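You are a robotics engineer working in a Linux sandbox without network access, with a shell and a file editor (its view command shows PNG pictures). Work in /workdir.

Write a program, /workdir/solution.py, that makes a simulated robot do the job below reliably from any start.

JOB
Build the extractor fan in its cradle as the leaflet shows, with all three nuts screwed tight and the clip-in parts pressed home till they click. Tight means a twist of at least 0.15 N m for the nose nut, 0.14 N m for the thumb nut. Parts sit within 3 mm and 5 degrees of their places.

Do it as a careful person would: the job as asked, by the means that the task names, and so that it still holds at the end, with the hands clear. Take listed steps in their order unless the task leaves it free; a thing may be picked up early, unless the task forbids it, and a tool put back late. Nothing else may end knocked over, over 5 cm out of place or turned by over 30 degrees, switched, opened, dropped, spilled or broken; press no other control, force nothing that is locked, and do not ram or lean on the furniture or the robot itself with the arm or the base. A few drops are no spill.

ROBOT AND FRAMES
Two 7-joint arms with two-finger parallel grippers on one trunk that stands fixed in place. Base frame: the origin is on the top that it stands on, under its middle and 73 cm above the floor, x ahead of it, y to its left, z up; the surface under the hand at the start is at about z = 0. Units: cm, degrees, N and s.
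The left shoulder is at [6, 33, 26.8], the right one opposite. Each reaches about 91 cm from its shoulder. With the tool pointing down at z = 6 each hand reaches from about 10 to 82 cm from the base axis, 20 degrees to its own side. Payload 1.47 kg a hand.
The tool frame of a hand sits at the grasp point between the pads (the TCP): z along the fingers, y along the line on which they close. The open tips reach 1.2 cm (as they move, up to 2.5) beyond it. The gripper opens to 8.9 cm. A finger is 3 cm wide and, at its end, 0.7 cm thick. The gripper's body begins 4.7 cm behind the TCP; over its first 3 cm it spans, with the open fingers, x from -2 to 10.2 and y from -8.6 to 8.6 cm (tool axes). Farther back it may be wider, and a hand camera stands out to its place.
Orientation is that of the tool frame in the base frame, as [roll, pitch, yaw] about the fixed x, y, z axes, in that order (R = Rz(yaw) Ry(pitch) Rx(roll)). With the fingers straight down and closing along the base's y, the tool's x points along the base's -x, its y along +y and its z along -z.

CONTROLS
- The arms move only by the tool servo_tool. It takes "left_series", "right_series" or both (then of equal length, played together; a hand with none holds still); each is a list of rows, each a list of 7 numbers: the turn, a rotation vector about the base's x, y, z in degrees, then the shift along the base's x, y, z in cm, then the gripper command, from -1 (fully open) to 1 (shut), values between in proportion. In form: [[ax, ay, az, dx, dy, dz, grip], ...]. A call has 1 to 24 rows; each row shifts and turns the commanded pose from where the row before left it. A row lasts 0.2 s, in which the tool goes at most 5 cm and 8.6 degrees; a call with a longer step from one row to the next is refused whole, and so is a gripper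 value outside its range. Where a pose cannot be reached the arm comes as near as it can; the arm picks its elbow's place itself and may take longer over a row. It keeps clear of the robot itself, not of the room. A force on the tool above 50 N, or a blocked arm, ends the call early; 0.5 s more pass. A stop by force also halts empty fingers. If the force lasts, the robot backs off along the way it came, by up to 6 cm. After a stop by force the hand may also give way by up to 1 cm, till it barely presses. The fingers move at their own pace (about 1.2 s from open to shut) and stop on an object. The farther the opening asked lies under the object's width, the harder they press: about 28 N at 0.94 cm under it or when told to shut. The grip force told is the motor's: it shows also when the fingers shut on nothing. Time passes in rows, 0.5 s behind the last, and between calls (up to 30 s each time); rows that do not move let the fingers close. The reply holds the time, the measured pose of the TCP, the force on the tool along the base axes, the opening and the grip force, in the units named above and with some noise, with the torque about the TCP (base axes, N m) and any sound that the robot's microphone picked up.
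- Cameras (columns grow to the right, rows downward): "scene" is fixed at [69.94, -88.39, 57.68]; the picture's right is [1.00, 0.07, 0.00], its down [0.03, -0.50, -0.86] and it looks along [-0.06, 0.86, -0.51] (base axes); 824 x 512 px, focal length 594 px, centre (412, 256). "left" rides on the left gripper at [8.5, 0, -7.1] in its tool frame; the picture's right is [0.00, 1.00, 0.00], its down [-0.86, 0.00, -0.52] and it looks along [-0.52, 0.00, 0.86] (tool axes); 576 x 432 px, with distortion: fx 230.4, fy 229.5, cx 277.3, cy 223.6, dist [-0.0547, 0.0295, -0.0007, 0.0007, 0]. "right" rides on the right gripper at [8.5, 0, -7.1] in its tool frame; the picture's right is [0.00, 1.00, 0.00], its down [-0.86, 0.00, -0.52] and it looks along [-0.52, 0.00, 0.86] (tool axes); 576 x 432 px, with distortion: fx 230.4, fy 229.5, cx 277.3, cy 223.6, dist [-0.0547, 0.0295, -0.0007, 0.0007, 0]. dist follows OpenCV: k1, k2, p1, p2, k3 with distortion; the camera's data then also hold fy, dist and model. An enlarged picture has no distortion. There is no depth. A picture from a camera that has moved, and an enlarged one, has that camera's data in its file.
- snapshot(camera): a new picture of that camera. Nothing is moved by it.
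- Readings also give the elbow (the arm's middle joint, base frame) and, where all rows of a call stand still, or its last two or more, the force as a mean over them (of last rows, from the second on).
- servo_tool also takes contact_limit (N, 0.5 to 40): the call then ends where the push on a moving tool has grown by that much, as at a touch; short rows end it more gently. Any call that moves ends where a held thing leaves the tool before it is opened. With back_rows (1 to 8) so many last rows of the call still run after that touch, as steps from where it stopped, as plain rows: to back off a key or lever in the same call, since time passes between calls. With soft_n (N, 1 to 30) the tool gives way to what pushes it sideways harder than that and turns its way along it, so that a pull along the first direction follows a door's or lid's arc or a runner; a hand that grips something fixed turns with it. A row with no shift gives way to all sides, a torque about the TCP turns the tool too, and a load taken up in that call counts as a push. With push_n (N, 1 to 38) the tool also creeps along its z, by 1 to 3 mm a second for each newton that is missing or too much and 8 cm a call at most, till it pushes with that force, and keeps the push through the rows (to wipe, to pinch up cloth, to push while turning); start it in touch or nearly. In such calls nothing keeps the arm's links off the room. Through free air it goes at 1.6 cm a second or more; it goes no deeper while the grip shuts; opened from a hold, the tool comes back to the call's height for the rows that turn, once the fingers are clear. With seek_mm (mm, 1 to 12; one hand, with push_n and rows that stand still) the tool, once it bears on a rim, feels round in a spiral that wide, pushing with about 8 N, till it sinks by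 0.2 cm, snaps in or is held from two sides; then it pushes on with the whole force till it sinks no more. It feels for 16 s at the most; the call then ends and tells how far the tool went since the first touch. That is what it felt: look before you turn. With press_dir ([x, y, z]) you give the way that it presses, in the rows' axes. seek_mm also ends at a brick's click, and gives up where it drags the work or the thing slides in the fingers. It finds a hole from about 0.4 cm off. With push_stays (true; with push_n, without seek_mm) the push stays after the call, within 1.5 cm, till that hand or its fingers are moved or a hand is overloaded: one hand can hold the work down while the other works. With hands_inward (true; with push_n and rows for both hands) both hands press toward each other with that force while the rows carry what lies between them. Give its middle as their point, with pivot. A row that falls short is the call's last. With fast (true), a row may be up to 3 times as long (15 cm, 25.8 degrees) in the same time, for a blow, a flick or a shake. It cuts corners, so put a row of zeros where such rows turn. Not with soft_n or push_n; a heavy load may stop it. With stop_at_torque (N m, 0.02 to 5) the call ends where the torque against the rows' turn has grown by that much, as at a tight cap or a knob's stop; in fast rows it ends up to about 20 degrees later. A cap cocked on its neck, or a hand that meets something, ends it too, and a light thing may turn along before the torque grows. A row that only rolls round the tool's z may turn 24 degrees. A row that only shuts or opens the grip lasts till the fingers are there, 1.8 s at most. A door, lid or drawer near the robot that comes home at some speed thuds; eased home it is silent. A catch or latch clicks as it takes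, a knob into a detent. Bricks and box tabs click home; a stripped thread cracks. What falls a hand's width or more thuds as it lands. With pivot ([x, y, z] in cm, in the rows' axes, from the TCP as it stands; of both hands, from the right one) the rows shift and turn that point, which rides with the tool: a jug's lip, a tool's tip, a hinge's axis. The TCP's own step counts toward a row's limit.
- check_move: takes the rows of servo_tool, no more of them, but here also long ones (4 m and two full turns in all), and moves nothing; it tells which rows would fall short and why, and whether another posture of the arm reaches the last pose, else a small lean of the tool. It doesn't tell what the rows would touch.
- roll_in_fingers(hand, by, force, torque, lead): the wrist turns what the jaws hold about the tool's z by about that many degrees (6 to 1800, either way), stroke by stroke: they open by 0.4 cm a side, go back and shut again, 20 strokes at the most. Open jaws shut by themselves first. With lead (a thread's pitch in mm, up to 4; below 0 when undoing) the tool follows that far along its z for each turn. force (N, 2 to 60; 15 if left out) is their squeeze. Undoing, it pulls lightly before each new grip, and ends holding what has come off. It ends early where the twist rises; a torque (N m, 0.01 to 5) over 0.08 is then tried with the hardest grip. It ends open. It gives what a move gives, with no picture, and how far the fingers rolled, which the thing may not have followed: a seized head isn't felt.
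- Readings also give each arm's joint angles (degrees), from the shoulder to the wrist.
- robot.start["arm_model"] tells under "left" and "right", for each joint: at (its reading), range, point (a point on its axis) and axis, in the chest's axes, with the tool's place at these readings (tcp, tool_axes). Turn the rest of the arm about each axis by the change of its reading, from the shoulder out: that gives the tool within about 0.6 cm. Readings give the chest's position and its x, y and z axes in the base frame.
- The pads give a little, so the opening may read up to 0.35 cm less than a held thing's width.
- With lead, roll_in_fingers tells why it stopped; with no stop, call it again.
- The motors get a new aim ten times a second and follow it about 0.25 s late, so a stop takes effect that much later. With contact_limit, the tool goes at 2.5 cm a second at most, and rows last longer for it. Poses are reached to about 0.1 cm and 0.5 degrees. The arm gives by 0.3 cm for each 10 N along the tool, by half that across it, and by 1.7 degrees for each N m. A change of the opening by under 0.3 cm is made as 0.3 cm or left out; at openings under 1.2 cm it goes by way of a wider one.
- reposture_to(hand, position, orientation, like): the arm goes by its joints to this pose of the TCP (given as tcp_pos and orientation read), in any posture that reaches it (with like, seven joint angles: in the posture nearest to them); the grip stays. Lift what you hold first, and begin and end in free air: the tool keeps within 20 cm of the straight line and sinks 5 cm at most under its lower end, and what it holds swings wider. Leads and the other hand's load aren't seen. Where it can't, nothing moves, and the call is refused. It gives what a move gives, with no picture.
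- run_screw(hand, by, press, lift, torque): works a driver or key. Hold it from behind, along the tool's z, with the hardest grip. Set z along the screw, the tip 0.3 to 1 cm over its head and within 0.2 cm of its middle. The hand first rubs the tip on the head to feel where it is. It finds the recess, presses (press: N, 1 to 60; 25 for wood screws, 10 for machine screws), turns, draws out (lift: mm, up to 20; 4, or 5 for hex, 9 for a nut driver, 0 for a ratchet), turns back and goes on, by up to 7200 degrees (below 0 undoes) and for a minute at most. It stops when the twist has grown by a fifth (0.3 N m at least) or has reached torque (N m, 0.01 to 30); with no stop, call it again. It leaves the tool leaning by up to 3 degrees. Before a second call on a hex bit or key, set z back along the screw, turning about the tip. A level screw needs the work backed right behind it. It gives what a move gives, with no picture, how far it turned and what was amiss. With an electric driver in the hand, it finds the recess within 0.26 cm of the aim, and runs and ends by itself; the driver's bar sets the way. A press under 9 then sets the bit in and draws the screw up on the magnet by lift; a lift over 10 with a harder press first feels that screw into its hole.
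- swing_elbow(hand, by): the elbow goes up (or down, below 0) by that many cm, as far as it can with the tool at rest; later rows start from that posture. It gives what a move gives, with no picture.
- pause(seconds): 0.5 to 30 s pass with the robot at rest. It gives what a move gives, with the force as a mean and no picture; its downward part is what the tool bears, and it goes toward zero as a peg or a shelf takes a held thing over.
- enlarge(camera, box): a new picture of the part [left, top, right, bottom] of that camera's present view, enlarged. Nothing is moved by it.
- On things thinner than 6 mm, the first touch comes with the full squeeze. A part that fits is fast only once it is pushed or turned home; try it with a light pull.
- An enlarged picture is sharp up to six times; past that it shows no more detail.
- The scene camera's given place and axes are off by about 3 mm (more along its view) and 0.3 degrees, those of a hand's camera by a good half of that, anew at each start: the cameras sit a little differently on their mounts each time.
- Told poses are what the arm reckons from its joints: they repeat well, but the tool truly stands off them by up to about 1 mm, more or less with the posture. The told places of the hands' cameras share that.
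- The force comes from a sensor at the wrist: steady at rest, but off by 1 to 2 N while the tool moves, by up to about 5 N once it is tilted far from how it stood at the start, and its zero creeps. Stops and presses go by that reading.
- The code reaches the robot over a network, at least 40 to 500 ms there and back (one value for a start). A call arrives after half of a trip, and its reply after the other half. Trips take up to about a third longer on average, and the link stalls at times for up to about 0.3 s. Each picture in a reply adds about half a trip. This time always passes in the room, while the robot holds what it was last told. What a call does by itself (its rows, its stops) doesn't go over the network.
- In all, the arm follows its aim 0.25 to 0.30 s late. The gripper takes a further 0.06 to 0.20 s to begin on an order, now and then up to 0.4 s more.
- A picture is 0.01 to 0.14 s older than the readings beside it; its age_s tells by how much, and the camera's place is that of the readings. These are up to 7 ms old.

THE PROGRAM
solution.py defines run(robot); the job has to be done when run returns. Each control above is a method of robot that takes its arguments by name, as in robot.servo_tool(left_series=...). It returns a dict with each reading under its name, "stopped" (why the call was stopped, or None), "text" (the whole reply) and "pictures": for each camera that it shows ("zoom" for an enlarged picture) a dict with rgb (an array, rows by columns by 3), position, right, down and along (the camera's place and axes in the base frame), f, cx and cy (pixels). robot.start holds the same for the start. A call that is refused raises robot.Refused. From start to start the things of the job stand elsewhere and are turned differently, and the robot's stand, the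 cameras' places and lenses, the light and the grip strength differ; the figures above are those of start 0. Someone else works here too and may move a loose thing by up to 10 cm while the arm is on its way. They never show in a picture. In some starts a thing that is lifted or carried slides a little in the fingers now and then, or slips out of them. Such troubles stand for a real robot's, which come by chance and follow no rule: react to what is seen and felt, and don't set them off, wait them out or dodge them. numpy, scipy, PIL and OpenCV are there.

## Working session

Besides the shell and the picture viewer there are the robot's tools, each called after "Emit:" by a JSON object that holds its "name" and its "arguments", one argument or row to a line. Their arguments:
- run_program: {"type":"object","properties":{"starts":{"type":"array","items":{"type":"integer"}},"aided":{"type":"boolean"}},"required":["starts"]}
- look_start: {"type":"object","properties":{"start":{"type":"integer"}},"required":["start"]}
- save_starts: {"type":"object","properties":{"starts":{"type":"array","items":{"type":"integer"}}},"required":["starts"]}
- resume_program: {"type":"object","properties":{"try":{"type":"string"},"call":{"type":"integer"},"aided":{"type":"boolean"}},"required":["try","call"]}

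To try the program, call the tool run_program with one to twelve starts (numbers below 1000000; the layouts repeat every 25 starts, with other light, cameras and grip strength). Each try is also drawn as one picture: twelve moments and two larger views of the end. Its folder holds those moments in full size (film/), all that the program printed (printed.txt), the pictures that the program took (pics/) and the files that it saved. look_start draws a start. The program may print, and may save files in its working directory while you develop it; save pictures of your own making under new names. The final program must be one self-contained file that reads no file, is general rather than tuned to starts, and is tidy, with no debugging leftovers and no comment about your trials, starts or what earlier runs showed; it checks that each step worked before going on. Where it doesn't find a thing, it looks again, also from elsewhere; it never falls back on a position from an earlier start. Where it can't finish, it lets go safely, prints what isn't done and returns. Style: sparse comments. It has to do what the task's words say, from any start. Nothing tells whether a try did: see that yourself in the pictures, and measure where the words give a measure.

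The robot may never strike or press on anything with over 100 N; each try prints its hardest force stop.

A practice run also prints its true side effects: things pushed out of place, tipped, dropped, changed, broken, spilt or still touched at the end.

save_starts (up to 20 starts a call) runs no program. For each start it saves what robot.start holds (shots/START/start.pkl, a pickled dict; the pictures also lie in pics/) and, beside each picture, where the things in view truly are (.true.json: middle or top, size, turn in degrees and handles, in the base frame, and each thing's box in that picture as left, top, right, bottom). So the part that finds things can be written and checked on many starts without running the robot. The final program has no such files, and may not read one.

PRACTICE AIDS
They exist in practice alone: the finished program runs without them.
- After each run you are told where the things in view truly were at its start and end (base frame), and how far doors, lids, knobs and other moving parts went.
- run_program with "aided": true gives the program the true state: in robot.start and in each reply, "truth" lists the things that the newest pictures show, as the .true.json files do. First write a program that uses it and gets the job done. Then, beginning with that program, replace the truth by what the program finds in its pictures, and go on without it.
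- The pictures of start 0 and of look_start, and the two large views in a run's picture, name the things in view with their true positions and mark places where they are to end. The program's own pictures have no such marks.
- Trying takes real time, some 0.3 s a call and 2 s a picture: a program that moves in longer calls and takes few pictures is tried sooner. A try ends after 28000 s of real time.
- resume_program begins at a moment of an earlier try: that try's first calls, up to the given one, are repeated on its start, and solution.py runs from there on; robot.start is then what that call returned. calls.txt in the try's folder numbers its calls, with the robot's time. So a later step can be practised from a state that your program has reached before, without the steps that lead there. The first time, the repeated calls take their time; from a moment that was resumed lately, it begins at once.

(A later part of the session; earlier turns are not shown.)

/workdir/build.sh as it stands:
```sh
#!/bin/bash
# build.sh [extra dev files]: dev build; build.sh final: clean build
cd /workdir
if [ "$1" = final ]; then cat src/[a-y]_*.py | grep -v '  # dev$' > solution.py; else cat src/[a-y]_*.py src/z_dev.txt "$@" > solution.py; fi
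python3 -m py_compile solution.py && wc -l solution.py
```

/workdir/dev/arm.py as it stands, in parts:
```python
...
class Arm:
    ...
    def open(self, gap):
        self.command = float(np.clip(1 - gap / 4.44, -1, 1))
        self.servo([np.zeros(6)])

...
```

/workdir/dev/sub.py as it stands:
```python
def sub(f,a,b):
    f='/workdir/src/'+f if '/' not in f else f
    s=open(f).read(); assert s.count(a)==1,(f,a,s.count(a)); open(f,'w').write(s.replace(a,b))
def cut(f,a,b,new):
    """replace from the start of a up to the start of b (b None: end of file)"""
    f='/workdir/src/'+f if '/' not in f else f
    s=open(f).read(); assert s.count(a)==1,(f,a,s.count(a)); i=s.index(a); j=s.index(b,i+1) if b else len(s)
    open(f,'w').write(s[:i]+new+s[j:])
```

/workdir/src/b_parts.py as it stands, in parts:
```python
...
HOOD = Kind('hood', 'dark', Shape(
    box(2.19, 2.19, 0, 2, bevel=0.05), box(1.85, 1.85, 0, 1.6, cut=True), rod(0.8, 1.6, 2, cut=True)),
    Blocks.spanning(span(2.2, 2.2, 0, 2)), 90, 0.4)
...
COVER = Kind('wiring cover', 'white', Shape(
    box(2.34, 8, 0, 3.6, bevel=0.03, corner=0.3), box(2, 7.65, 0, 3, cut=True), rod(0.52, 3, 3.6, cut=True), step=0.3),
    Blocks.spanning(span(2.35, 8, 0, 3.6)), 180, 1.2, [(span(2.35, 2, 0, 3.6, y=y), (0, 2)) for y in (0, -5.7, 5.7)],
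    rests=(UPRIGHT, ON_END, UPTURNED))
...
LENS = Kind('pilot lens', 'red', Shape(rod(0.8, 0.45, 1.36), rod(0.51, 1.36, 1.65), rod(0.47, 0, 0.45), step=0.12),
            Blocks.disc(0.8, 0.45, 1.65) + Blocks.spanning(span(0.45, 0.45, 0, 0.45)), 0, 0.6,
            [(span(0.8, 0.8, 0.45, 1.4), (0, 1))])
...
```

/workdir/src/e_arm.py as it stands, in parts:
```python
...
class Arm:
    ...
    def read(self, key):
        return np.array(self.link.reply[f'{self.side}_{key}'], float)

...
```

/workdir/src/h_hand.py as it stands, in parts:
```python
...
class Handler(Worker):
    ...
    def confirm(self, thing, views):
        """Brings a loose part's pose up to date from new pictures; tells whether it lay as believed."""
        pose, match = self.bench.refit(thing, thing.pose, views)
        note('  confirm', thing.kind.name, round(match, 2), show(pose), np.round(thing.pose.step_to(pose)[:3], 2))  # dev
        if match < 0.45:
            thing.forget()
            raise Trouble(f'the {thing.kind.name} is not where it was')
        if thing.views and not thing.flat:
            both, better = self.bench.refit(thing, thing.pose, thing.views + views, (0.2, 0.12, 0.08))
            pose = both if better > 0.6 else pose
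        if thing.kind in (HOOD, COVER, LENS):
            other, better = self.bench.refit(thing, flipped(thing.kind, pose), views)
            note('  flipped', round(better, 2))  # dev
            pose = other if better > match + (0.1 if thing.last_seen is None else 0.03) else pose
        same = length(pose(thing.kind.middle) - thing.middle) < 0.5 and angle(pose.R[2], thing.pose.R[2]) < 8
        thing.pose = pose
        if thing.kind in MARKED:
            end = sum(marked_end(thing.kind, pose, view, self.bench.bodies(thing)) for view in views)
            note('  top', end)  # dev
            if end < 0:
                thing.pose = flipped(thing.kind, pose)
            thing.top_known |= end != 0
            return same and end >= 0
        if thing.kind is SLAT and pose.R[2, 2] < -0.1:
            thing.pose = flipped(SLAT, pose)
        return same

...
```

Emit:
{"name": "resume_program", "arguments": {
  "try": "028_start29",
  "call": 419
}}

```text
start 29: the program ran to its end; ended at 1087 s after 179 calls; force stops 0; side effects: none; picture: runs/030_start29/film.png
truly, at the start (base frame, cm): fan motor middle [49.8, 8.0, 4.9], turned 90.0 degrees; impeller middle [38.3, 13.5, 2.6], turned -8.0 degrees; front frame middle [42.3, -29.5, 3.4], turned 90.0 degrees; motor hood middle [48.5, 14.8, 2.2], turned -127.0 degrees; nose nut middle [62.5, 15.2, 2.2], turned -121.0 degrees; terminal block middle [39.1, -41.9, 2.0], turned 58.0 degrees; capacitor middle [62.3, -32.5, 2.1], turned 34.0 degrees; timer module middle [49.4, -43.4, 1.8], turned 41.0 degrees; wiring cover middle [57.3, -29.5, 3.0], turned 90.0 degrees; pilot lens middle [54.7, -43.5, 2.0], turned 89.0 degrees; thumb nut middle [58.3, 12.0, 2.1], turned 90.0 degrees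; thumb nut middle [57.6, 16.6, 2.1], turned 113.0 degrees; grille slat middle [57.3, 27.5, 2.0], turned 90.0 degrees; grille slat middle [52.8, 27.5, 2.0], turned 90.0 degrees; grille slat middle [48.3, 27.5, 2.0], turned 90.0 degrees; grille slat middle [43.8, 27.5, 2.0], turned 90.0 degrees
truly, at the end (base frame, cm): impeller middle [50.3, -7.6, 6.9], turned -34.0 degrees; front frame middle [50.2, -7.4, 9.3], turned -90.0 degrees; motor hood middle [50.3, -7.5, 4.3], turned 90.0 degrees; nose nut middle [50.3, -7.5, 9.2], turned -164.0 degrees; wiring cover middle [39.7, -7.5, 8.9], turned -90.0 degrees; pilot lens middle [39.7, -7.5, 11.0], turned 119.0 degrees; thumb nut middle [58.3, 12.0, 2.1], turned 90.0 degrees; thumb nut middle [57.6, 16.6, 2.1], turned 113.0 degrees; grille slat middle [57.3, 27.5, 2.0], turned 90.0 degrees; grille slat middle [52.8, 27.5, 2.0], turned 90.0 degrees; grille slat middle [48.3, 27.5, 2.0], turned 90.0 degrees; grille slat middle [52.7, -7.4, 11.6], turned -90.0 degrees; grille slat middle [55.2, -7.4, 11.6], turned -90.0 degrees; small yellow t-shirt middle [19.3, -47.9, 2.8], its own corners (two of the hem, then the upper outer ends) [[25.6, -49.7, 0.2], [22.7, -41.0, 0.2], [19.7, -38.3, 0.1], [23.7, -56.1, 0.1]], the middle of its top edge [9.3, -45.8, 0.2], 20% lying open
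```

```bash
cd /workdir && cut -c1-170 runs/030_start29/log.txt | head -100
```

```text
== step 7 wiring cover call 405 t=774
found wiring cover 0.88 [ 66.52 -29.18   0.66] [  1.7 -14.6 174.5]
  confirm wiring cover 0.87 [ 66.56 -29.18   0.6 ] [  1.3 -14.9 174.6] [ 0.04  0.   -0.06]
  flipped 0.92
t=787 wiring cover right slack 0.6 lean 56 -> [ 59.87 -27.86   9.19] [ 90.   -0.  -19.7]
  confirm wiring cover 0.87 [ 67.53 -29.13   4.16] [178.4  14.8  -5.4] [0.05 0.05 0.07]
  flipped 0.89
  took wiring cover right 4.64 4.7
  hold 0.86 [-0.02  0.02 -0.  ] [ 0.1 -0.  -0.1] | slid 0.86 [-0.02  0.02 -0.01] [ 0.   0.1 -0.1]
  down [-0.01 -0.04 -0.01]
  confirm wiring cover 0.88 [ 59.84 -27.93   9.24] [ 90.    0.  -19.3] [-0.02 -0.04  0.05]
  flipped 0.88
t=817 wiring cover right slack 0.6 lean 55 -> [ 59.26 -29.55   1.19] [   0.     0.  -169.3]
  confirm wiring cover 0.88 [ 59.94 -27.82   9.2 ] [ 89.9   0.  -19.5] [ 0.1   0.11 -0.04]
  flipped 0.55
  took wiring cover right 4.68 4.7
refused [ 59.41 -30.32  12.  ] [-180.    35.2  -79.3] reposture_to was refused: it found no way there; nothing moved
  hold 0.57 [-0.08  0.01 -0.  ] [-0.   0.3  0.2] | slid 0.46 [-0.18  0.03 -0.15] [-0.1 -0.7  0.1]
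  down [ 0.01  0.01 -0.06]
  confirm wiring cover 0.85 [ 59.33 -29.55   1.18] [  -0.    -0.  -169.3] [ 0.06 -0.01 -0.01]
  flipped 0.56
t=851 wiring cover right slack 0.6 lean 0 -> None
  confirm wiring cover 0.92 [ 59.34 -29.64   1.2 ] [  -0.     0.  -169.4] [ 0.01 -0.09  0.02]
  flipped 0.47
  took wiring cover right 4.68 4.7
  hold 0.86 [-0.03  0.04  0.  ] [ 0.  -0.   0.2] | slid 0.82 [-0.    0.04 -0.01] [0.2 0.  0.2]
  base 0.92 [-0.03  0.01  0.02] [-0.05  0.1  -0.  ]
  lowered 0.12 of 1.0 [0.09 0.03] [-0.6 -0.3  1.4] [ 0.   -0.08  0.01]
   pushed 12 [39.66 -7.54 10.71] [ 0.  -0.3 10.9] [-0.14  0.07  0.  ]
   wiggled [39.64 -7.52 10.71] [-0.8 -0.3 11.1] [-0.23  0.24 -0.03]
    ['heard: snap']
   pushed 26 [39.6  -7.56 10.63] [-0.6 -1.2 18.1] [-0.24  0.26  0.01]
  verify 0.81 [-0.    0.    0.04] [-0.4 -0.2 -0.3]
== step 8 front frame call 475 t=897
t=897 front frame right slack 0.6 lean 0 -> None
  confirm front frame 0.93 [ 42.29 -29.59   1.19] [-0.2  0.  -0. ] [ 0.05  0.01 -0.04]
  took front frame right 1.8 1.8
  hold 0.9 [0. 0. 0.] [-0.   0.3 -0.2] | slid 0.92 [-0.    0.01  0.07] [-0.3  0.3 -0.1]
  base 0.91 [-0.03 -0.03 -0.02] [ 0.04 -0.03 -0.04]
  lowered 4.1 of 5.4 [0.02 0.06] [0.5 0.3 1. ] [0.01 0.   0.01]
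  verify 0.89 [0.09 0.06 0.01] [-0.1  0.1 -0.2]
== step 11 pilot lens call 499 t=943
t=943 pilot lens right slack 0.6 lean 0 -> None
  confirm pilot lens 0.85 [ 54.64 -43.58   1.19] [-0.   0.  -0.2] [ 0.01 -0.01 -0.04]
  flipped 0.74
  took pilot lens right 1.6 1.6
  hold 0.87 [0.05 0.03 0.  ] [-0.1 -0.  -0. ] | slid 0.88 [0.   0.03 0.06] [-0.5 -0.2 -0. ]
  base 0.85 [0.04 0.   0.01] [-0.03  0.   -0.22]
  lowered 0.04 of 0.45 [ 0.06 -0.03] [ 0.1 -0.2  0.7] [-0.04  0.04  0.  ]
    ['heard: snap']
   pushed 12 [39.62 -7.58 13.27] [-0.9 -0.7  9.2] [-0.06  0.09  0.01]
  verify 0.89 [-0.   -0.    0.01] [-0.3  0.3  0. ]
== step 12 slat call 524 t=983
t=983 slat left slack 0.6 lean 0 -> None
  confirm slat 0.94 [39.29 27.41  1.19] [0.  0.  0.1] [ 0.05 -0.02 -0.01]
  took slat left 0.92 0.9
  hold 0.71 [ 0.    0.13 -0.  ] [ 0.  -0.  -0.1] | slid 0.73 [0.   0.14 0.41] [-0.  -2.2 -0.1]
  base 0.87 [0.05 0.08 0.01] [-0.14  0.03 -0.15]
  lowered 0.64 of 0.7 [ 0.04 -0.06] [0.2 0.1 0.7] [-0.02  0.06  0.01]
   pushed 11 [55.39 -7.47 14.69] [0.2 0.2 5.6] [-0.34  0.05  0.02]
   pushed 11 [55.34 -7.44 14.55] [ 0.8 -0.1  8. ] [-0.54  0.1   0.04]
   pushed 11 [55.34 -7.42 14.44] [0.4 0.  9.5] [-0.49  0.06  0.04]
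  firmer 0.34 [-0.04  0.06]
   pushed 12 [55.34 -7.42 14.41] [ 1.2 -1.5 11. ] [-0.43  0.04  0.05]
    ['heard: snap']
   wiggled [55.24 -7.26 14.04] [-0.6  0.9  7.8] [0.24 0.04 0.12]
  verify 0.78 [-0.08 -0.02 -0.22] [ 2.8 -2.2  0. ]
== step 13 slat call 553 t=1035
t=1035 slat left slack 0.6 lean 0 -> None
  confirm slat 0.95 [43.79 27.4   1.19] [0. 0. 0.] [ 0.06 -0.04 -0.01]
  took slat left 0.92 0.9
  hold 0.72 [0.   0.11 0.  ] [-0.   0.1 -0.2] | slid 0.76 [0.   0.12 0.44] [ 0.  -1.2 -0.3]
  base 0.86 [-0.06  0.13  0.04] [-0.15  0.   -0.02]
  lowered 0.8 of 0.7 [ 0.02 -0.08] [0.3 0.  0.9] [-0.06  0.07  0.02]
   pushed 11 [52.67 -7.28 14.45] [ 2.  -0.2  1.5] [0.04 0.04 0.07]
   pushed 11 [52.66 -7.27 14.41] [ 0.7 -1.   8.1] [0.14 0.13 0.03]
   pushed 11 [52.65 -7.3  14.4 ] [ 0.6  0.5 10.3] [0.05 0.09 0.02]
  firmer 0.19 [-0.09  0.15]
   pushed 12 [52.65 -7.29 14.38] [ 0.2 -0.5 11. ] [0.02 0.08 0.02]
    ['heard: snap']
   wiggled [52.69 -7.27 14.32] [ 0.1  1.3 10.8] [-0.05  0.09 -0.04]
  verify 0.89 [-0.04  0.   -0.01] [-0.6 -0.1  0.1]
```

```bash
cd /workdir && python3 - <<'EOF'
exec(open('/workdir/dev/sub.py').read())
sub('h_hand.py','''        if thing.kind in (HOOD, COVER, LENS):
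''','''        if thing.kind in (HOOD, COVER, LENS) and not thing.top_known:
''')
sub('h_hand.py','''if thing.last_seen is None else 0.03) else pose
''','''if thing.last_seen is None else 0.03) else pose
            thing.top_known = abs(better - match) > 0.1
''')
EOF
echo '{}' > dev/cfg.json; ./build.sh
```

```text
1763 solution.py
```

Emit:
{"name": "run_program", "arguments": {
  "starts": [13,14,15,16,17,18,19,20,21,22,23,24]
}}

```text
start 13: the program ran to its end; ended at 631 s after 400 calls; force stops 0; side effects: none; picture: runs/031_start13/film.png
truly, at the start (base frame, cm): fan motor middle [68.7, 14.7, 4.9], turned -43.0 degrees; impeller middle [36.3, 19.7, 2.4], turned -177.0 degrees; front frame middle [47.3, -29.5, 3.4], turned 90.0 degrees; motor hood middle [53.4, 11.9, 2.2], turned -30.0 degrees; nose nut middle [70.4, 8.4, 1.6], turned -86.0 degrees; terminal block middle [40.0, -16.9, 2.0], turned 111.0 degrees; capacitor middle [58.0, -18.3, 2.1], turned 141.0 degrees; timer module middle [63.1, -40.6, 1.8], turned -149.0 degrees; wiring cover middle [66.6, -29.0, 3.0], turned 68.0 degrees; pilot lens middle [68.0, -41.2, 2.0], turned 139.0 degrees; thumb nut middle [46.1, 17.5, 2.1], turned 36.0 degrees; thumb nut middle [56.6, 20.9, 2.1], turned -3.0 degrees; grille slat middle [63.7, 26.1, 1.7], turned 80.0 degrees; grille slat middle [59.0, 30.5, 1.7], turned -81.0 degrees; grille slat middle [53.3, 27.5, 2.0], turned 90.0 degrees; grille slat middle [48.8, 27.5, 2.0], turned 90.0 degrees
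truly, at the end (base frame, cm): fan motor middle [55.2, -7.5, 5.6], turned 2.0 degrees; impeller middle [55.2, -7.5, 6.9], turned 122.0 degrees; front frame middle [47.3, -29.5, 3.4], turned 90.0 degrees; motor hood middle [55.3, -7.5, 4.3], turned 180.0 degrees; nose nut middle [55.2, -7.5, 9.2], turned -132.0 degrees; terminal block middle [40.0, -16.9, 2.0], turned 111.0 degrees; capacitor middle [57.9, -18.3, 2.1], turned 142.0 degrees; timer module middle [44.6, -3.2, 8.6], turned -90.0 degrees; wiring cover middle [66.6, -29.0, 3.0], turned 68.0 degrees; pilot lens middle [68.0, -41.2, 2.0], turned 139.0 degrees; thumb nut middle [46.1, 17.5, 2.1], turned 36.0 degrees; thumb nut middle [56.6, 20.9, 2.1], turned -3.0 degrees; grille slat middle [63.7, 26.1, 1.7], turned 80.0 degrees; grille slat middle [59.0, 30.5, 1.7], turned -81.0 degrees; grille slat middle [53.3, 27.5, 2.0], turned 90.0 degrees; grille slat middle [48.8, 27.5, 2.0], turned 90.0 degrees
Stopped: no hand gets at the capacitor. Not fitted: capacitor, terminal block, wiring cover, front frame, thumb nut, thumb nut, pilot lens, slat, slat, slat, slat, slat

start 14: the program ran to its end; ended at 738 s after 410 calls; force stops 0; side effects: none; picture: runs/031_start14/film.png
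truly, at the start (base frame, cm): fan motor middle [54.8, 8.0, 4.9], turned 90.0 degrees; impeller middle [43.8, 11.5, 2.6], turned 90.0 degrees; front frame middle [47.3, -29.5, 3.4], turned 90.0 degrees; motor hood middle [52.9, 15.8, 2.2], turned -179.0 degrees; nose nut middle [70.5, -8.7, 1.5], turned 18.0 degrees; terminal block middle [43.2, -40.7, 2.0], turned 35.0 degrees; capacitor middle [36.1, -32.5, 1.4], turned -176.0 degrees; timer module middle [59.7, -40.9, 1.8], turned 66.0 degrees; wiring cover middle [68.0, -29.1, 3.0], turned -109.0 degrees; pilot lens middle [51.0, -44.0, 2.0], turned -123.0 degrees; thumb nut middle [60.2, 12.7, 2.1], turned -43.0 degrees; thumb nut middle [63.3, 17.2, 2.1], turned 90.0 degrees; grille slat middle [62.3, 27.5, 2.0], turned 90.0 degrees; grille slat middle [57.8, 27.5, 2.0], turned 90.0 degrees; grille slat middle [53.3, 27.5, 2.0], turned 90.0 degrees; grille slat middle [48.8, 27.5, 2.0], turned 90.0 degrees
truly, at the end (base frame, cm): fan motor middle [55.3, -7.5, 5.6], turned 2.0 degrees; impeller middle [55.2, -7.5, 6.9], turned 19.0 degrees; front frame middle [48.4, 11.5, 3.4], turned 90.0 degrees; motor hood middle [55.3, -7.5, 4.3], turned 0.0 degrees; nose nut middle [55.3, -7.5, 9.2], turned -23.0 degrees; terminal block middle [43.2, -40.7, 2.0], turned 35.0 degrees; capacitor middle [36.0, -32.5, 1.4], turned -175.0 degrees; timer module middle [54.2, -11.4, 8.0], turned -108.0 degrees; wiring cover middle [68.0, -29.1, 3.0], turned -109.0 degrees; pilot lens middle [51.0, -44.0, 2.0], turned -123.0 degrees; thumb nut middle [60.2, 12.7, 2.1], turned -43.0 degrees; thumb nut middle [63.3, 17.2, 2.1], turned 90.0 degrees; grille slat middle [62.3, 27.5, 2.0], turned 90.0 degrees; grille slat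 middle [57.8, 27.5, 2.0], turned 90.0 degrees; grille slat middle [53.3, 27.5, 2.0], turned 90.0 degrees; grille slat middle [48.8, 27.5, 2.0], turned 90.0 degrees
solution.py:1297: UserWarning: Gimbal lock detected. Setting third angle to zero since it is not possible to uniquely determine all angles.
  pose, score = bench.search(thing, views, thing.kind.rests)
solution.py:1300: UserWarning: Gimbal lock detected. Setting third angle to zero since it is not possible to uniquely determine all angles.
  pose, score = bench.search(thing, close, thing.kind.rests)
Stopped: the timer module is not where it was. Not fitted: timer module, capacitor, terminal block, wiring cover, front frame, thumb nut, thumb nut, pilot lens, slat, slat, slat, slat, slat

start 15: the program ran to its end; ended at 911 s after 576 calls; force stops 0; side effects: none; picture: runs/031_start15/film.png
truly, at the start (base frame, cm): fan motor middle [66.8, 23.5, 4.9], turned 144.0 degrees; impeller middle [43.8, 11.5, 2.6], turned 90.0 degrees; front frame middle [47.3, -29.5, 3.4], turned 90.0 degrees; motor hood middle [54.7, 14.8, 2.2], turned -161.0 degrees; nose nut middle [62.1, 7.1, 2.2], turned 68.0 degrees; terminal block middle [40.0, -41.5, 2.0], turned 74.0 degrees; capacitor middle [53.9, -18.3, 2.1], turned 80.0 degrees; timer module middle [70.1, -33.1, 1.5], turned -122.0 degrees; wiring cover middle [62.9, -26.8, 3.0], turned 84.0 degrees; pilot lens middle [50.6, -43.9, 2.0], turned -58.0 degrees; thumb nut middle [63.3, 12.0, 2.1], turned 90.0 degrees; thumb nut middle [63.3, 17.2, 2.1], turned 90.0 degrees; grille slat middle [62.3, 27.5, 2.0], turned 90.0 degrees; grille slat middle [57.8, 27.5, 2.0], turned 90.0 degrees; grille slat middle [53.3, 27.5, 2.0], turned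 90.0 degrees; grille slat middle [48.8, 27.5, 2.0], turned 90.0 degrees
truly, at the end (base frame, cm): fan motor middle [55.2, -7.5, 5.6], turned -180.0 degrees; impeller middle [55.3, -7.6, 6.9], turned 17.0 degrees; front frame middle [47.4, 11.4, 3.4], turned 180.0 degrees; motor hood middle [55.2, -7.5, 4.3], turned 90.0 degrees; nose nut middle [55.2, -7.5, 9.2], turned -37.0 degrees; terminal block middle [44.5, -12.1, 8.6], turned -90.0 degrees; capacitor middle [44.6, -7.5, 8.6], turned 41.0 degrees; timer module middle [44.6, -3.1, 8.6], turned -91.0 degrees; wiring cover middle [62.9, -26.8, 3.0], turned 84.0 degrees; pilot lens middle [50.6, -43.9, 2.0], turned -58.0 degrees; thumb nut middle [63.3, 12.0, 2.1], turned 90.0 degrees; thumb nut middle [63.3, 17.2, 2.1], turned 90.0 degrees; grille slat middle [62.3, 27.5, 2.0], turned 90.0 degrees; grille slat middle [57.8, 27.5, 2.0], turned 90.0 degrees; grille slat middle [53.3, 27.5, 2.0], turned 90.0 degrees; grille slat middle [48.8, 27.5, 2.0], turned 90.0 degrees
solution.py:1300: UserWarning: Gimbal lock detected. Setting third angle to zero since it is not possible to uniquely determine all angles.
  pose, score = bench.search(thing, close, thing.kind.rests)
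Stopped: no hand gets at the terminal block. Not fitted: terminal block, wiring cover, front frame, thumb nut, thumb nut, pilot lens, slat, slat, slat, slat, slat

start 16: the program ran to its end; ended at 776 s after 442 calls; force stops 0; side effects: none; picture: runs/031_start16/film.png
truly, at the start (base frame, cm): fan motor middle [69.2, 9.0, 4.9], turned 63.0 degrees; impeller middle [43.8, 11.5, 2.6], turned 90.0 degrees; front frame middle [47.3, -29.5, 3.4], turned 90.0 degrees; motor hood middle [54.8, 16.0, 2.2], turned 90.0 degrees; nose nut middle [70.3, 31.3, 1.6], turned 128.0 degrees; terminal block middle [43.3, -44.0, 2.3], turned 90.0 degrees; capacitor middle [37.6, -41.4, 2.1], turned 83.0 degrees; timer module middle [59.2, -40.2, 1.8], turned -169.0 degrees; wiring cover middle [62.3, -29.5, 3.0], turned 90.0 degrees; pilot lens middle [68.8, -33.8, 2.0], turned 66.0 degrees; thumb nut middle [63.3, 12.0, 2.1], turned 90.0 degrees; thumb nut middle [60.9, 17.5, 2.1], turned -46.0 degrees; grille slat middle [62.3, 27.5, 2.0], turned 90.0 degrees; grille slat middle [57.8, 27.5, 2.0], turned 90.0 degrees; grille slat middle [53.3, 27.5, 2.0], turned 90.0 degrees; grille slat middle [48.8, 27.5, 2.0], turned 90.0 degrees
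truly, at the end (base frame, cm): fan motor middle [55.3, -7.6, 5.6], turned 92.0 degrees; impeller middle [55.3, -7.6, 6.9], turned 18.0 degrees; front frame middle [47.3, 11.5, 3.4], turned 90.0 degrees; motor hood middle [55.3, -7.6, 4.3], turned 0.0 degrees; nose nut middle [55.3, -7.6, 9.2], turned 95.0 degrees; terminal block middle [43.3, -44.0, 2.3], turned 90.0 degrees; capacitor middle [37.6, -41.4, 2.1], turned 83.0 degrees; timer module middle [44.5, -3.2, 8.6], turned -90.0 degrees; wiring cover middle [62.3, -29.5, 3.0], turned 90.0 degrees; pilot lens middle [68.8, -33.8, 2.0], turned 66.0 degrees; thumb nut middle [63.3, 12.0, 2.1], turned 90.0 degrees; thumb nut middle [60.9, 17.5, 2.1], turned -46.0 degrees; grille slat middle [62.3, 27.5, 2.0], turned 90.0 degrees; grille slat middle [57.8, 27.5, 2.0], turned 90.0 degrees; grille slat middle [53.3, 27.5, 2.0], turned 90.0 degrees; grille slat middle [48.8, 27.5, 2.0], turned 90.0 degrees
Stopped: the timer module is not where it was. Not fitted: timer module, capacitor, terminal block, wiring cover, front frame, thumb nut, thumb nut, pilot lens, slat, slat, slat, slat, slat

start 17: the program ran to its end; ended at 828 s after 448 calls; force stops 0; side effects: none; picture: runs/031_start17/film.png
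truly, at the start (base frame, cm): fan motor middle [54.8, 8.0, 4.9], turned 90.0 degrees; impeller middle [43.8, 11.5, 2.6], turned 90.0 degrees; front frame middle [47.3, -29.5, 3.4], turned 90.0 degrees; motor hood middle [52.5, 16.9, 2.2], turned 163.0 degrees; nose nut middle [66.8, 23.2, 2.2], turned -165.0 degrees; terminal block middle [53.4, -41.2, 2.0], turned 1.0 degrees; capacitor middle [67.7, -32.6, 2.1], turned 42.0 degrees; timer module middle [59.0, -40.6, 1.8], turned 9.0 degrees; wiring cover middle [62.3, -29.5, 3.0], turned 90.0 degrees; pilot lens middle [67.4, -40.0, 2.0], turned -37.0 degrees; thumb nut middle [63.2, 15.6, 2.1], turned -64.0 degrees; thumb nut middle [58.8, 15.5, 2.1], turned -39.0 degrees; grille slat middle [62.3, 27.5, 2.0], turned 90.0 degrees; grille slat middle [57.8, 27.5, 2.0], turned 90.0 degrees; grille slat middle [53.3, 27.5, 2.0], turned 90.0 degrees; grille slat middle [48.8, 27.5, 2.0], turned 90.0 degrees
truly, at the end (base frame, cm): fan motor middle [55.3, -7.5, 5.6], turned -88.0 degrees; impeller middle [55.2, -7.4, 6.9], turned 18.0 degrees; front frame middle [48.3, 11.5, 3.4], turned 90.0 degrees; motor hood middle [55.3, -7.5, 4.3], turned 0.0 degrees; nose nut middle [55.3, -7.5, 9.2], turned 155.0 degrees; terminal block middle [53.4, -41.2, 2.0], turned 1.0 degrees; capacitor middle [67.8, -32.6, 2.1], turned 7.0 degrees; timer module middle [44.5, -3.1, 9.0], turned -90.0 degrees; wiring cover middle [48.4, -30.5, 3.0], turned 90.0 degrees; pilot lens middle [67.4, -40.0, 2.0], turned -37.0 degrees; thumb nut middle [63.2, 15.6, 2.1], turned -64.0 degrees; thumb nut middle [58.8, 15.5, 2.1], turned -39.0 degrees; grille slat middle [62.3, 27.5, 2.0], turned 90.0 degrees; grille slat middle [57.8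, 27.5, 2.0], turned 90.0 degrees; grille slat middle [53.3, 27.5, 2.0], turned 90.0 degrees; grille slat middle [48.8, 27.5, 2.0], turned 90.0 degrees
solution.py:1297: UserWarning: Gimbal lock detected. Setting third angle to zero since it is not possible to uniquely determine all angles.
  pose, score = bench.search(thing, views, thing.kind.rests)
Stopped: the timer module is not where it was. Not fitted: timer module, capacitor, terminal block, wiring cover, front frame, thumb nut, thumb nut, pilot lens, slat, slat, slat, slat, slat

start 18: the program ran to its end; ended at 1579 s after 959 calls; force stops 0; side effects: none; picture: runs/031_start18/film.png
truly, at the start (base frame, cm): fan motor middle [74.7, 5.7, 1.8], turned 121.0 degrees; impeller middle [43.8, 11.5, 2.6], turned 90.0 degrees; front frame middle [49.2, -26.1, 3.4], turned 5.0 degrees; motor hood middle [54.8, 16.0, 2.2], turned 90.0 degrees; nose nut middle [70.7, -10.2, 1.0], turned -155.0 degrees; terminal block middle [54.9, -43.0, 2.0], turned 89.0 degrees; capacitor middle [46.7, -44.5, 2.1], turned 35.0 degrees; timer module middle [60.6, -38.5, 1.8], turned -27.0 degrees; wiring cover middle [66.6, -26.7, 3.0], turned -129.0 degrees; pilot lens middle [45.1, -40.1, 2.0], turned 162.0 degrees; thumb nut middle [63.3, 12.0, 2.1], turned 90.0 degrees; thumb nut middle [63.3, 17.2, 2.1], turned 90.0 degrees; grille slat middle [62.3, 27.5, 2.0], turned 90.0 degrees; grille slat middle [57.9, 31.2, 1.7], turned -96.0 degrees; grille slat middle [53.3, 27.5, 2.0], turned 90.0 degrees; grille slat middle [48.8, 27.5, 2.0], turned 90.0 degrees
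truly, at the end (base frame, cm): fan motor middle [55.2, -7.6, 5.6], turned -179.0 degrees; impeller middle [55.2, -7.6, 6.9], turned -160.0 degrees; front frame middle [55.3, -7.5, 9.3], turned 90.0 degrees; motor hood middle [55.3, -7.6, 4.3], turned -90.0 degrees; nose nut middle [55.2, -7.6, 9.2], turned 141.0 degrees; terminal block middle [44.7, -12.1, 8.5], turned -89.0 degrees; capacitor middle [44.6, -7.6, 8.6], turned 110.0 degrees; timer module middle [44.6, -3.2, 8.6], turned -90.0 degrees; wiring cover middle [44.6, -7.5, 8.9], turned 90.0 degrees; pilot lens middle [44.6, -7.5, 11.0], turned -168.0 degrees; thumb nut middle [62.3, -14.5, 12.4], turned 109.0 degrees; thumb nut middle [48.2, -0.7, 12.4], turned 50.0 degrees; grille slat middle [52.8, -7.5, 11.6], turned -90.0 degrees; grille slat middle [50.3, -7.5, 11.6], turned 90.0 degrees; grille slat middle [55.3, -7.5, 11.6], turned -90.0 degrees; grille slat middle [57.8, -7.5, 11.6], turned -90.0 degrees

start 19: the program ran to its end; ended at 1726 s after 963 calls; force stops 0; side effects: none; picture: runs/031_start19/film.png
truly, at the start (base frame, cm): fan motor middle [60.0, 6.3, 4.9], turned -107.0 degrees; impeller middle [36.8, 20.6, 2.5], turned 10.0 degrees; front frame middle [47.3, -29.5, 3.4], turned 90.0 degrees; motor hood middle [56.0, 14.5, 2.2], turned 20.0 degrees; nose nut middle [66.6, 23.9, 2.2], turned -180.0 degrees; terminal block middle [40.5, -41.8, 2.0], turned -25.0 degrees; capacitor middle [34.6, -33.3, 0.9], turned 118.0 degrees; timer module middle [70.0, -42.9, 1.5], turned 144.0 degrees; wiring cover middle [65.0, -32.7, 3.0], turned 147.0 degrees; pilot lens middle [49.4, -41.3, 2.0], turned 109.0 degrees; thumb nut middle [63.3, 12.0, 2.1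], turned 90.0 degrees; thumb nut middle [63.3, 17.2, 2.1], turned 90.0 degrees; grille slat middle [62.3, 27.5, 2.0], turned 90.0 degrees; grille slat middle [57.8, 27.5, 2.0], turned 90.0 degrees; grille slat middle [53.3, 27.5, 2.0], turned 90.0 degrees; grille slat middle [50.5, 28.1, 1.7], turned 95.0 degrees
truly, at the end (base frame, cm): fan motor middle [55.3, -7.6, 5.6], turned 90.0 degrees; impeller middle [55.3, -7.6, 6.9], turned -33.0 degrees; front frame middle [55.3, -7.5, 9.3], turned -90.0 degrees; motor hood middle [55.2, -7.5, 4.3], turned -90.0 degrees; nose nut middle [55.3, -7.6, 9.2], turned 134.0 degrees; wiring cover middle [44.6, -7.5, 8.9], turned 90.0 degrees; pilot lens middle [44.6, -7.5, 11.0], turned 139.0 degrees; thumb nut middle [62.2, -14.4, 12.4], turned 110.0 degrees; thumb nut middle [48.2, -0.6, 12.4], turned 50.0 degrees; grille slat middle [52.8, -7.5, 11.6], turned -90.0 degrees; grille slat middle [55.3, -7.5, 11.6], turned -90.0 degrees; grille slat middle [57.8, -7.5, 11.6], turned -90.0 degrees; grille slat middle [50.3, -7.5, 11.6], turned -90.0 degrees; grille slat middle [60.3, -7.5, 11.6], turned -90.0 degrees; small yellow t-shirt middle [24.3, -47.9, 2.8], its own corners (two of the hem, then the upper outer ends) [[30.6, -49.7, 0.2], [27.7, -41.0, 0.2], [24.7, -38.3, 0.1], [28.7, -56.1, 0.1]], the middle of its top edge [14.3, -45.8, 0.2], 20% lying open

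start 20: the program ran to its end; ended at 1824 s after 1026 calls; force stops 0; side effects: none; picture: runs/031_start20/film.png
truly, at the start (base frame, cm): fan motor middle [61.3, 5.6, 4.9], turned 90.0 degrees; impeller middle [43.8, 11.5, 2.6], turned 90.0 degrees; front frame middle [48.0, -35.1, 3.4], turned -72.0 degrees; motor hood middle [51.9, 17.0, 2.2], turned -92.0 degrees; nose nut middle [70.5, 12.0, 1.5], turned 162.0 degrees; terminal block middle [51.2, -18.7, 2.0], turned -146.0 degrees; capacitor middle [62.1, -42.8, 2.1], turned 130.0 degrees; timer module middle [67.7, -35.4, 1.8], turned -84.0 degrees; wiring cover middle [62.3, -29.5, 3.0], turned 90.0 degrees; pilot lens middle [70.7, -29.4, 0.8], turned 90.0 degrees; thumb nut middle [63.3, 12.0, 2.1], turned 90.0 degrees; thumb nut middle [63.3, 17.2, 2.1], turned 90.0 degrees; grille slat middle [62.3, 27.5, 2.0], turned 90.0 degrees; grille slat middle [58.7, 20.9, 1.7], turned -102.0 degrees; grille slat middle [53.3, 27.5, 2.0], turned 90.0 degrees; grille slat middle [48.8, 27.5, 2.0], turned 90.0 degrees
truly, at the end (base frame, cm): fan motor middle [55.3, -7.5, 5.6], turned 0.0 degrees; impeller middle [55.2, -7.5, 6.9], turned -172.0 degrees; front frame middle [55.2, -7.4, 9.3], turned 90.0 degrees; motor hood middle [55.3, -7.5, 4.4], turned -180.0 degrees; nose nut middle [55.3, -7.5, 9.2], turned 125.0 degrees; capacitor middle [44.7, -7.5, 8.6], turned 96.0 degrees; timer module middle [44.6, -3.1, 8.6], turned -90.0 degrees; wiring cover middle [44.6, -7.5, 9.0], turned -90.0 degrees; pilot lens middle [44.6, -7.5, 11.2], turned -159.0 degrees; thumb nut middle [62.3, -14.4, 12.4], turned 107.0 degrees; thumb nut middle [48.3, -0.6, 12.4], turned 39.0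 degrees; grille slat middle [52.7, -7.4, 11.6], turned -90.0 degrees; grille slat middle [50.2, -7.4, 11.6], turned 90.0 degrees; grille slat middle [55.2, -7.4, 11.6], turned -90.0 degrees; grille slat middle [57.7, -7.4, 11.6], turned -90.0 degrees; grille slat middle [60.2, -7.4, 11.6], turned -90.0 degrees

start 21: the program ran to its end; ended at 1521 s after 906 calls; force stops 0; side effects: none; picture: runs/031_start21/film.png
truly, at the start (base frame, cm): fan motor middle [68.1, 9.8, 4.9], turned 50.0 degrees; impeller middle [43.8, 6.5, 2.6], turned 90.0 degrees; front frame middle [47.3, -34.5, 3.4], turned 90.0 degrees; motor hood middle [53.3, 9.2, 2.2], turned 36.0 degrees; nose nut middle [70.3, 3.0, 1.6], turned -90.0 degrees; terminal block middle [34.5, -46.0, 1.1], turned 83.0 degrees; capacitor middle [44.9, -45.2, 2.1], turned 86.0 degrees; timer module middle [68.3, -45.5, 1.8], turned -123.0 degrees; wiring cover middle [64.9, -36.7, 3.0], turned -170.0 degrees; pilot lens middle [66.7, -26.1, 2.0], turned -117.0 degrees; thumb nut middle [59.3, 7.5, 2.1], turned 130.0 degrees; thumb nut middle [60.3, 12.6, 2.1], turned 116.0 degrees; grille slat middle [62.3, 22.5, 2.0], turned 90.0 degrees; grille slat middle [57.8, 22.5, 2.0], turned 90.0 degrees; grille slat middle [53.3, 22.5, 2.0], turned 90.0 degrees; grille slat middle [46.8, 23.8, 1.7], turned -92.0 degrees
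truly, at the end (base frame, cm): fan motor middle [55.3, -12.5, 5.6], turned 91.0 degrees; impeller middle [55.3, -12.5, 6.9], turned 17.0 degrees; front frame middle [55.3, -12.5, 9.3], turned -90.0 degrees; motor hood middle [55.2, -12.5, 4.3], turned -90.0 degrees; nose nut middle [55.3, -12.5, 9.2], turned -134.0 degrees; timer module middle [44.6, -8.1, 8.6], turned -90.0 degrees; wiring cover middle [44.6, -12.5, 9.0], turned -90.0 degrees; pilot lens middle [44.6, -12.5, 11.2], turned -118.0 degrees; thumb nut middle [48.2, -5.6, 12.4], turned 89.0 degrees; thumb nut middle [62.3, -19.4, 12.4], turned 104.0 degrees; grille slat middle [52.8, -12.6, 11.6], turned -90.0 degrees; grille slat middle [55.3, -12.5, 11.6], turned -90.0 degrees; grille slat middle [57.8, -12.5, 11.6], turned -90.0 degrees; grille slat middle [50.3, -12.6, 11.6], turned -90.0 degrees; grille slat middle [60.3, -12.5, 11.6], turned 90.0 degrees; small yellow t-shirt middle [24.3, -52.9, 2.8], its own corners (two of the hem, then the upper outer ends) [[30.6, -54.7, 0.2], [27.7, -46.0, 0.2], [24.7, -43.3, 0.1], [28.7, -61.1, 0.1]], the middle of its top edge [14.3, -50.8, 0.2], 20% lying open

start 22: the program ran to its end; ended at 1708 s after 1093 calls; force stops 0; side effects: none; picture: runs/031_start22/film.png
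truly, at the start (base frame, cm): fan motor middle [72.2, 22.0, 4.1], turned -77.0 degrees; impeller middle [46.4, 9.8, 2.6], turned -134.0 degrees; front frame middle [47.3, -29.5, 3.4], turned 90.0 degrees; motor hood middle [58.1, 14.4, 2.2], turned -86.0 degrees; nose nut middle [70.9, -13.3, 1.5], turned 80.0 degrees; terminal block middle [34.8, -37.9, 1.1], turned 72.0 degrees; capacitor middle [55.1, -19.0, 2.1], turned 93.0 degrees; timer module middle [40.2, -42.2, 1.8], turned 83.0 degrees; wiring cover middle [65.5, -34.0, 3.0], turned -24.0 degrees; pilot lens middle [44.8, -42.5, 2.0], turned 38.0 degrees; thumb nut middle [52.6, 19.3, 2.1], turned -99.0 degrees; thumb nut middle [63.3, 17.2, 2.1], turned 90.0 degrees; grille slat middle [62.3, 27.5, 2.0], turned 90.0 degrees; grille slat middle [57.8, 27.5, 2.0], turned 90.0 degrees; grille slat middle [55.0, 28.7, 1.7], turned -86.0 degrees; grille slat middle [48.8, 27.5, 2.0], turned 90.0 degrees
truly, at the end (base frame, cm): fan motor middle [55.5, -7.5, 5.8], turned 90.0 degrees; impeller middle [55.4, -7.5, 7.1], turned 172.0 degrees; front frame middle [55.5, -7.6, 9.5], turned -90.0 degrees; motor hood middle [55.5, -7.5, 4.5], turned 180.0 degrees; nose nut middle [55.4, -7.5, 9.5], turned 43.0 degrees; wiring cover middle [44.8, -7.6, 9.0], turned 90.0 degrees; pilot lens middle [44.7, -7.6, 11.1], turned 68.0 degrees; thumb nut middle [48.3, -0.6, 12.5], turned -140.0 degrees; thumb nut middle [62.4, -14.4, 12.7], turned 105.0 degrees; grille slat middle [52.9, -7.6, 11.8], turned -90.0 degrees; grille slat middle [55.4, -7.6, 11.8], turned -90.0 degrees; grille slat middle [50.1, -7.9, 12.1], turned -93.0 degrees; grille slat middle [57.9, -7.6, 11.9], turned -90.0 degrees; grille slat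 middle [60.4, -7.6, 11.9], turned -90.0 degrees; small yellow t-shirt middle [24.3, -47.9, 2.8], its own corners (two of the hem, then the upper outer ends) [[30.6, -49.7, 0.2], [27.7, -41.0, 0.2], [24.7, -38.3, 0.1], [28.7, -56.1, 0.1]], the middle of its top edge [14.3, -45.8, 0.2], 20% lying open
Stopped: the slat is not where it was. Not fitted: slat

start 23: the program ran to its end; ended at 733 s after 411 calls; force stops 0; side effects: none; picture: runs/031_start23/film.png
truly, at the start (base frame, cm): fan motor middle [68.0, 16.4, 4.9], turned 12.0 degrees; impeller middle [43.8, 11.5, 2.6], turned 90.0 degrees; front frame middle [46.9, -31.6, 3.4], turned 85.0 degrees; motor hood middle [53.6, 16.0, 2.2], turned 50.0 degrees; nose nut middle [58.2, 7.9, 2.2], turned 76.0 degrees; terminal block middle [34.3, -31.3, 0.8], turned -13.0 degrees; capacitor middle [38.5, -20.2, 2.1], turned 36.0 degrees; timer module middle [37.5, -44.0, 1.8], turned 125.0 degrees; wiring cover middle [62.3, -29.5, 3.0], turned 90.0 degrees; pilot lens middle [46.3, -18.2, 2.0], turned -116.0 degrees; thumb nut middle [63.3, 12.0, 2.1], turned 90.0 degrees; thumb nut middle [63.3, 17.2, 2.1], turned 90.0 degrees; grille slat middle [62.3, 27.5, 2.0], turned 90.0 degrees; grille slat middle [57.8, 27.5, 2.0], turned 90.0 degrees; grille slat middle [53.3, 27.5, 2.0], turned 90.0 degrees; grille slat middle [48.8, 27.5, 2.0], turned 90.0 degrees
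truly, at the end (base frame, cm): fan motor middle [55.3, -7.6, 5.6], turned -90.0 degrees; impeller middle [55.4, -7.6, 6.9], turned 17.0 degrees; front frame middle [46.9, -31.6, 3.4], turned 85.0 degrees; motor hood middle [55.3, -7.5, 4.3], turned -91.0 degrees; nose nut middle [55.3, -7.6, 9.2], turned 34.0 degrees; terminal block middle [34.3, -31.3, 0.8], turned -13.0 degrees; capacitor middle [38.6, -20.1, 2.1], turned 57.0 degrees; timer module middle [44.5, -3.2, 8.6], turned -90.0 degrees; wiring cover middle [48.3, 11.6, 3.0], turned 90.0 degrees; pilot lens middle [46.3, -18.2, 2.0], turned -116.0 degrees; thumb nut middle [63.3, 12.0, 2.1], turned 90.0 degrees; thumb nut middle [63.3, 17.2, 2.1], turned 90.0 degrees; grille slat middle [62.3, 27.5, 2.0], turned 90.0 degrees; grille slat middle [57.8, 27.5, 2.0], turned 90.0 degrees; grille slat middle [53.3, 27.5, 2.0], turned 90.0 degrees; grille slat middle [48.8, 27.5, 2.0], turned 90.0 degrees
solution.py:1297: UserWarning: Gimbal lock detected. Setting third angle to zero since it is not possible to uniquely determine all angles.
  pose, score = bench.search(thing, views, thing.kind.rests)
Stopped: the timer module is not where it was. Not fitted: timer module, capacitor, terminal block, wiring cover, front frame, thumb nut, thumb nut, pilot lens, slat, slat, slat, slat, slat

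start 24: the program ran to its end; ended at 1438 s after 948 calls; force stops 0; side effects: none; picture: runs/031_start24/film.png
truly, at the start (base frame, cm): fan motor middle [68.7, 27.0, 4.9], turned 69.0 degrees; impeller middle [41.9, 11.9, 2.6], turned -89.0 degrees; front frame middle [47.3, -29.5, 3.4], turned 90.0 degrees; motor hood middle [54.8, 16.0, 2.2], turned 90.0 degrees; nose nut middle [68.9, 19.0, 2.2], turned 177.0 degrees; terminal block middle [44.4, -18.6, 2.0], turned 1.0 degrees; capacitor middle [35.0, -33.1, 0.9], turned -141.0 degrees; timer module middle [66.8, -36.3, 1.8], turned -110.0 degrees; wiring cover middle [68.4, -22.1, 3.0], turned 86.0 degrees; pilot lens middle [51.9, -43.9, 2.0], turned 0.0 degrees; thumb nut middle [49.6, 14.3, 2.1], turned 135.0 degrees; thumb nut middle [61.9, 16.0, 2.1], turned 151.0 degrees; grille slat middle [62.3, 27.5, 2.0], turned 90.0 degrees; grille slat middle [57.8, 27.5, 2.0], turned 90.0 degrees; grille slat middle [51.2, 26.2, 1.7], turned 91.0 degrees; grille slat middle [48.8, 27.5, 2.0], turned 90.0 degrees
truly, at the end (base frame, cm): fan motor middle [55.3, -7.5, 5.6], turned 91.0 degrees; impeller middle [55.3, -7.6, 6.9], turned -120.0 degrees; front frame middle [55.3, -7.6, 9.3], turned -90.0 degrees; motor hood middle [55.3, -7.6, 4.3], turned 0.0 degrees; nose nut middle [55.3, -7.5, 9.2], turned 133.0 degrees; timer module middle [44.6, -3.1, 8.6], turned -90.0 degrees; wiring cover middle [44.7, -7.5, 8.9], turned 90.0 degrees; pilot lens middle [44.7, -7.5, 11.0], turned 31.0 degrees; thumb nut middle [48.3, -0.7, 12.4], turned 93.0 degrees; thumb nut middle [62.2, -14.5, 12.4], turned 170.0 degrees; grille slat middle [52.8, -7.6, 11.6], turned -90.0 degrees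; grille slat middle [55.3, -7.6, 11.6], turned -90.0 degrees; grille slat middle [50.3, -7.6, 11.6], turned -90.0 degrees; grille slat middle [57.8, -7.6, 11.6], turned 90.0 degrees; grille slat middle [60.3, -7.6, 11.6], turned -90.0 degrees; small yellow t-shirt middle [24.3, -47.9, 2.8], its own corners (two of the hem, then the upper outer ends) [[30.6, -49.7, 0.2], [27.7, -41.0, 0.2], [24.7, -38.3, 0.1], [28.7, -56.1, 0.1]], the middle of its top edge [14.3, -45.8, 0.2], 20% lying open
```

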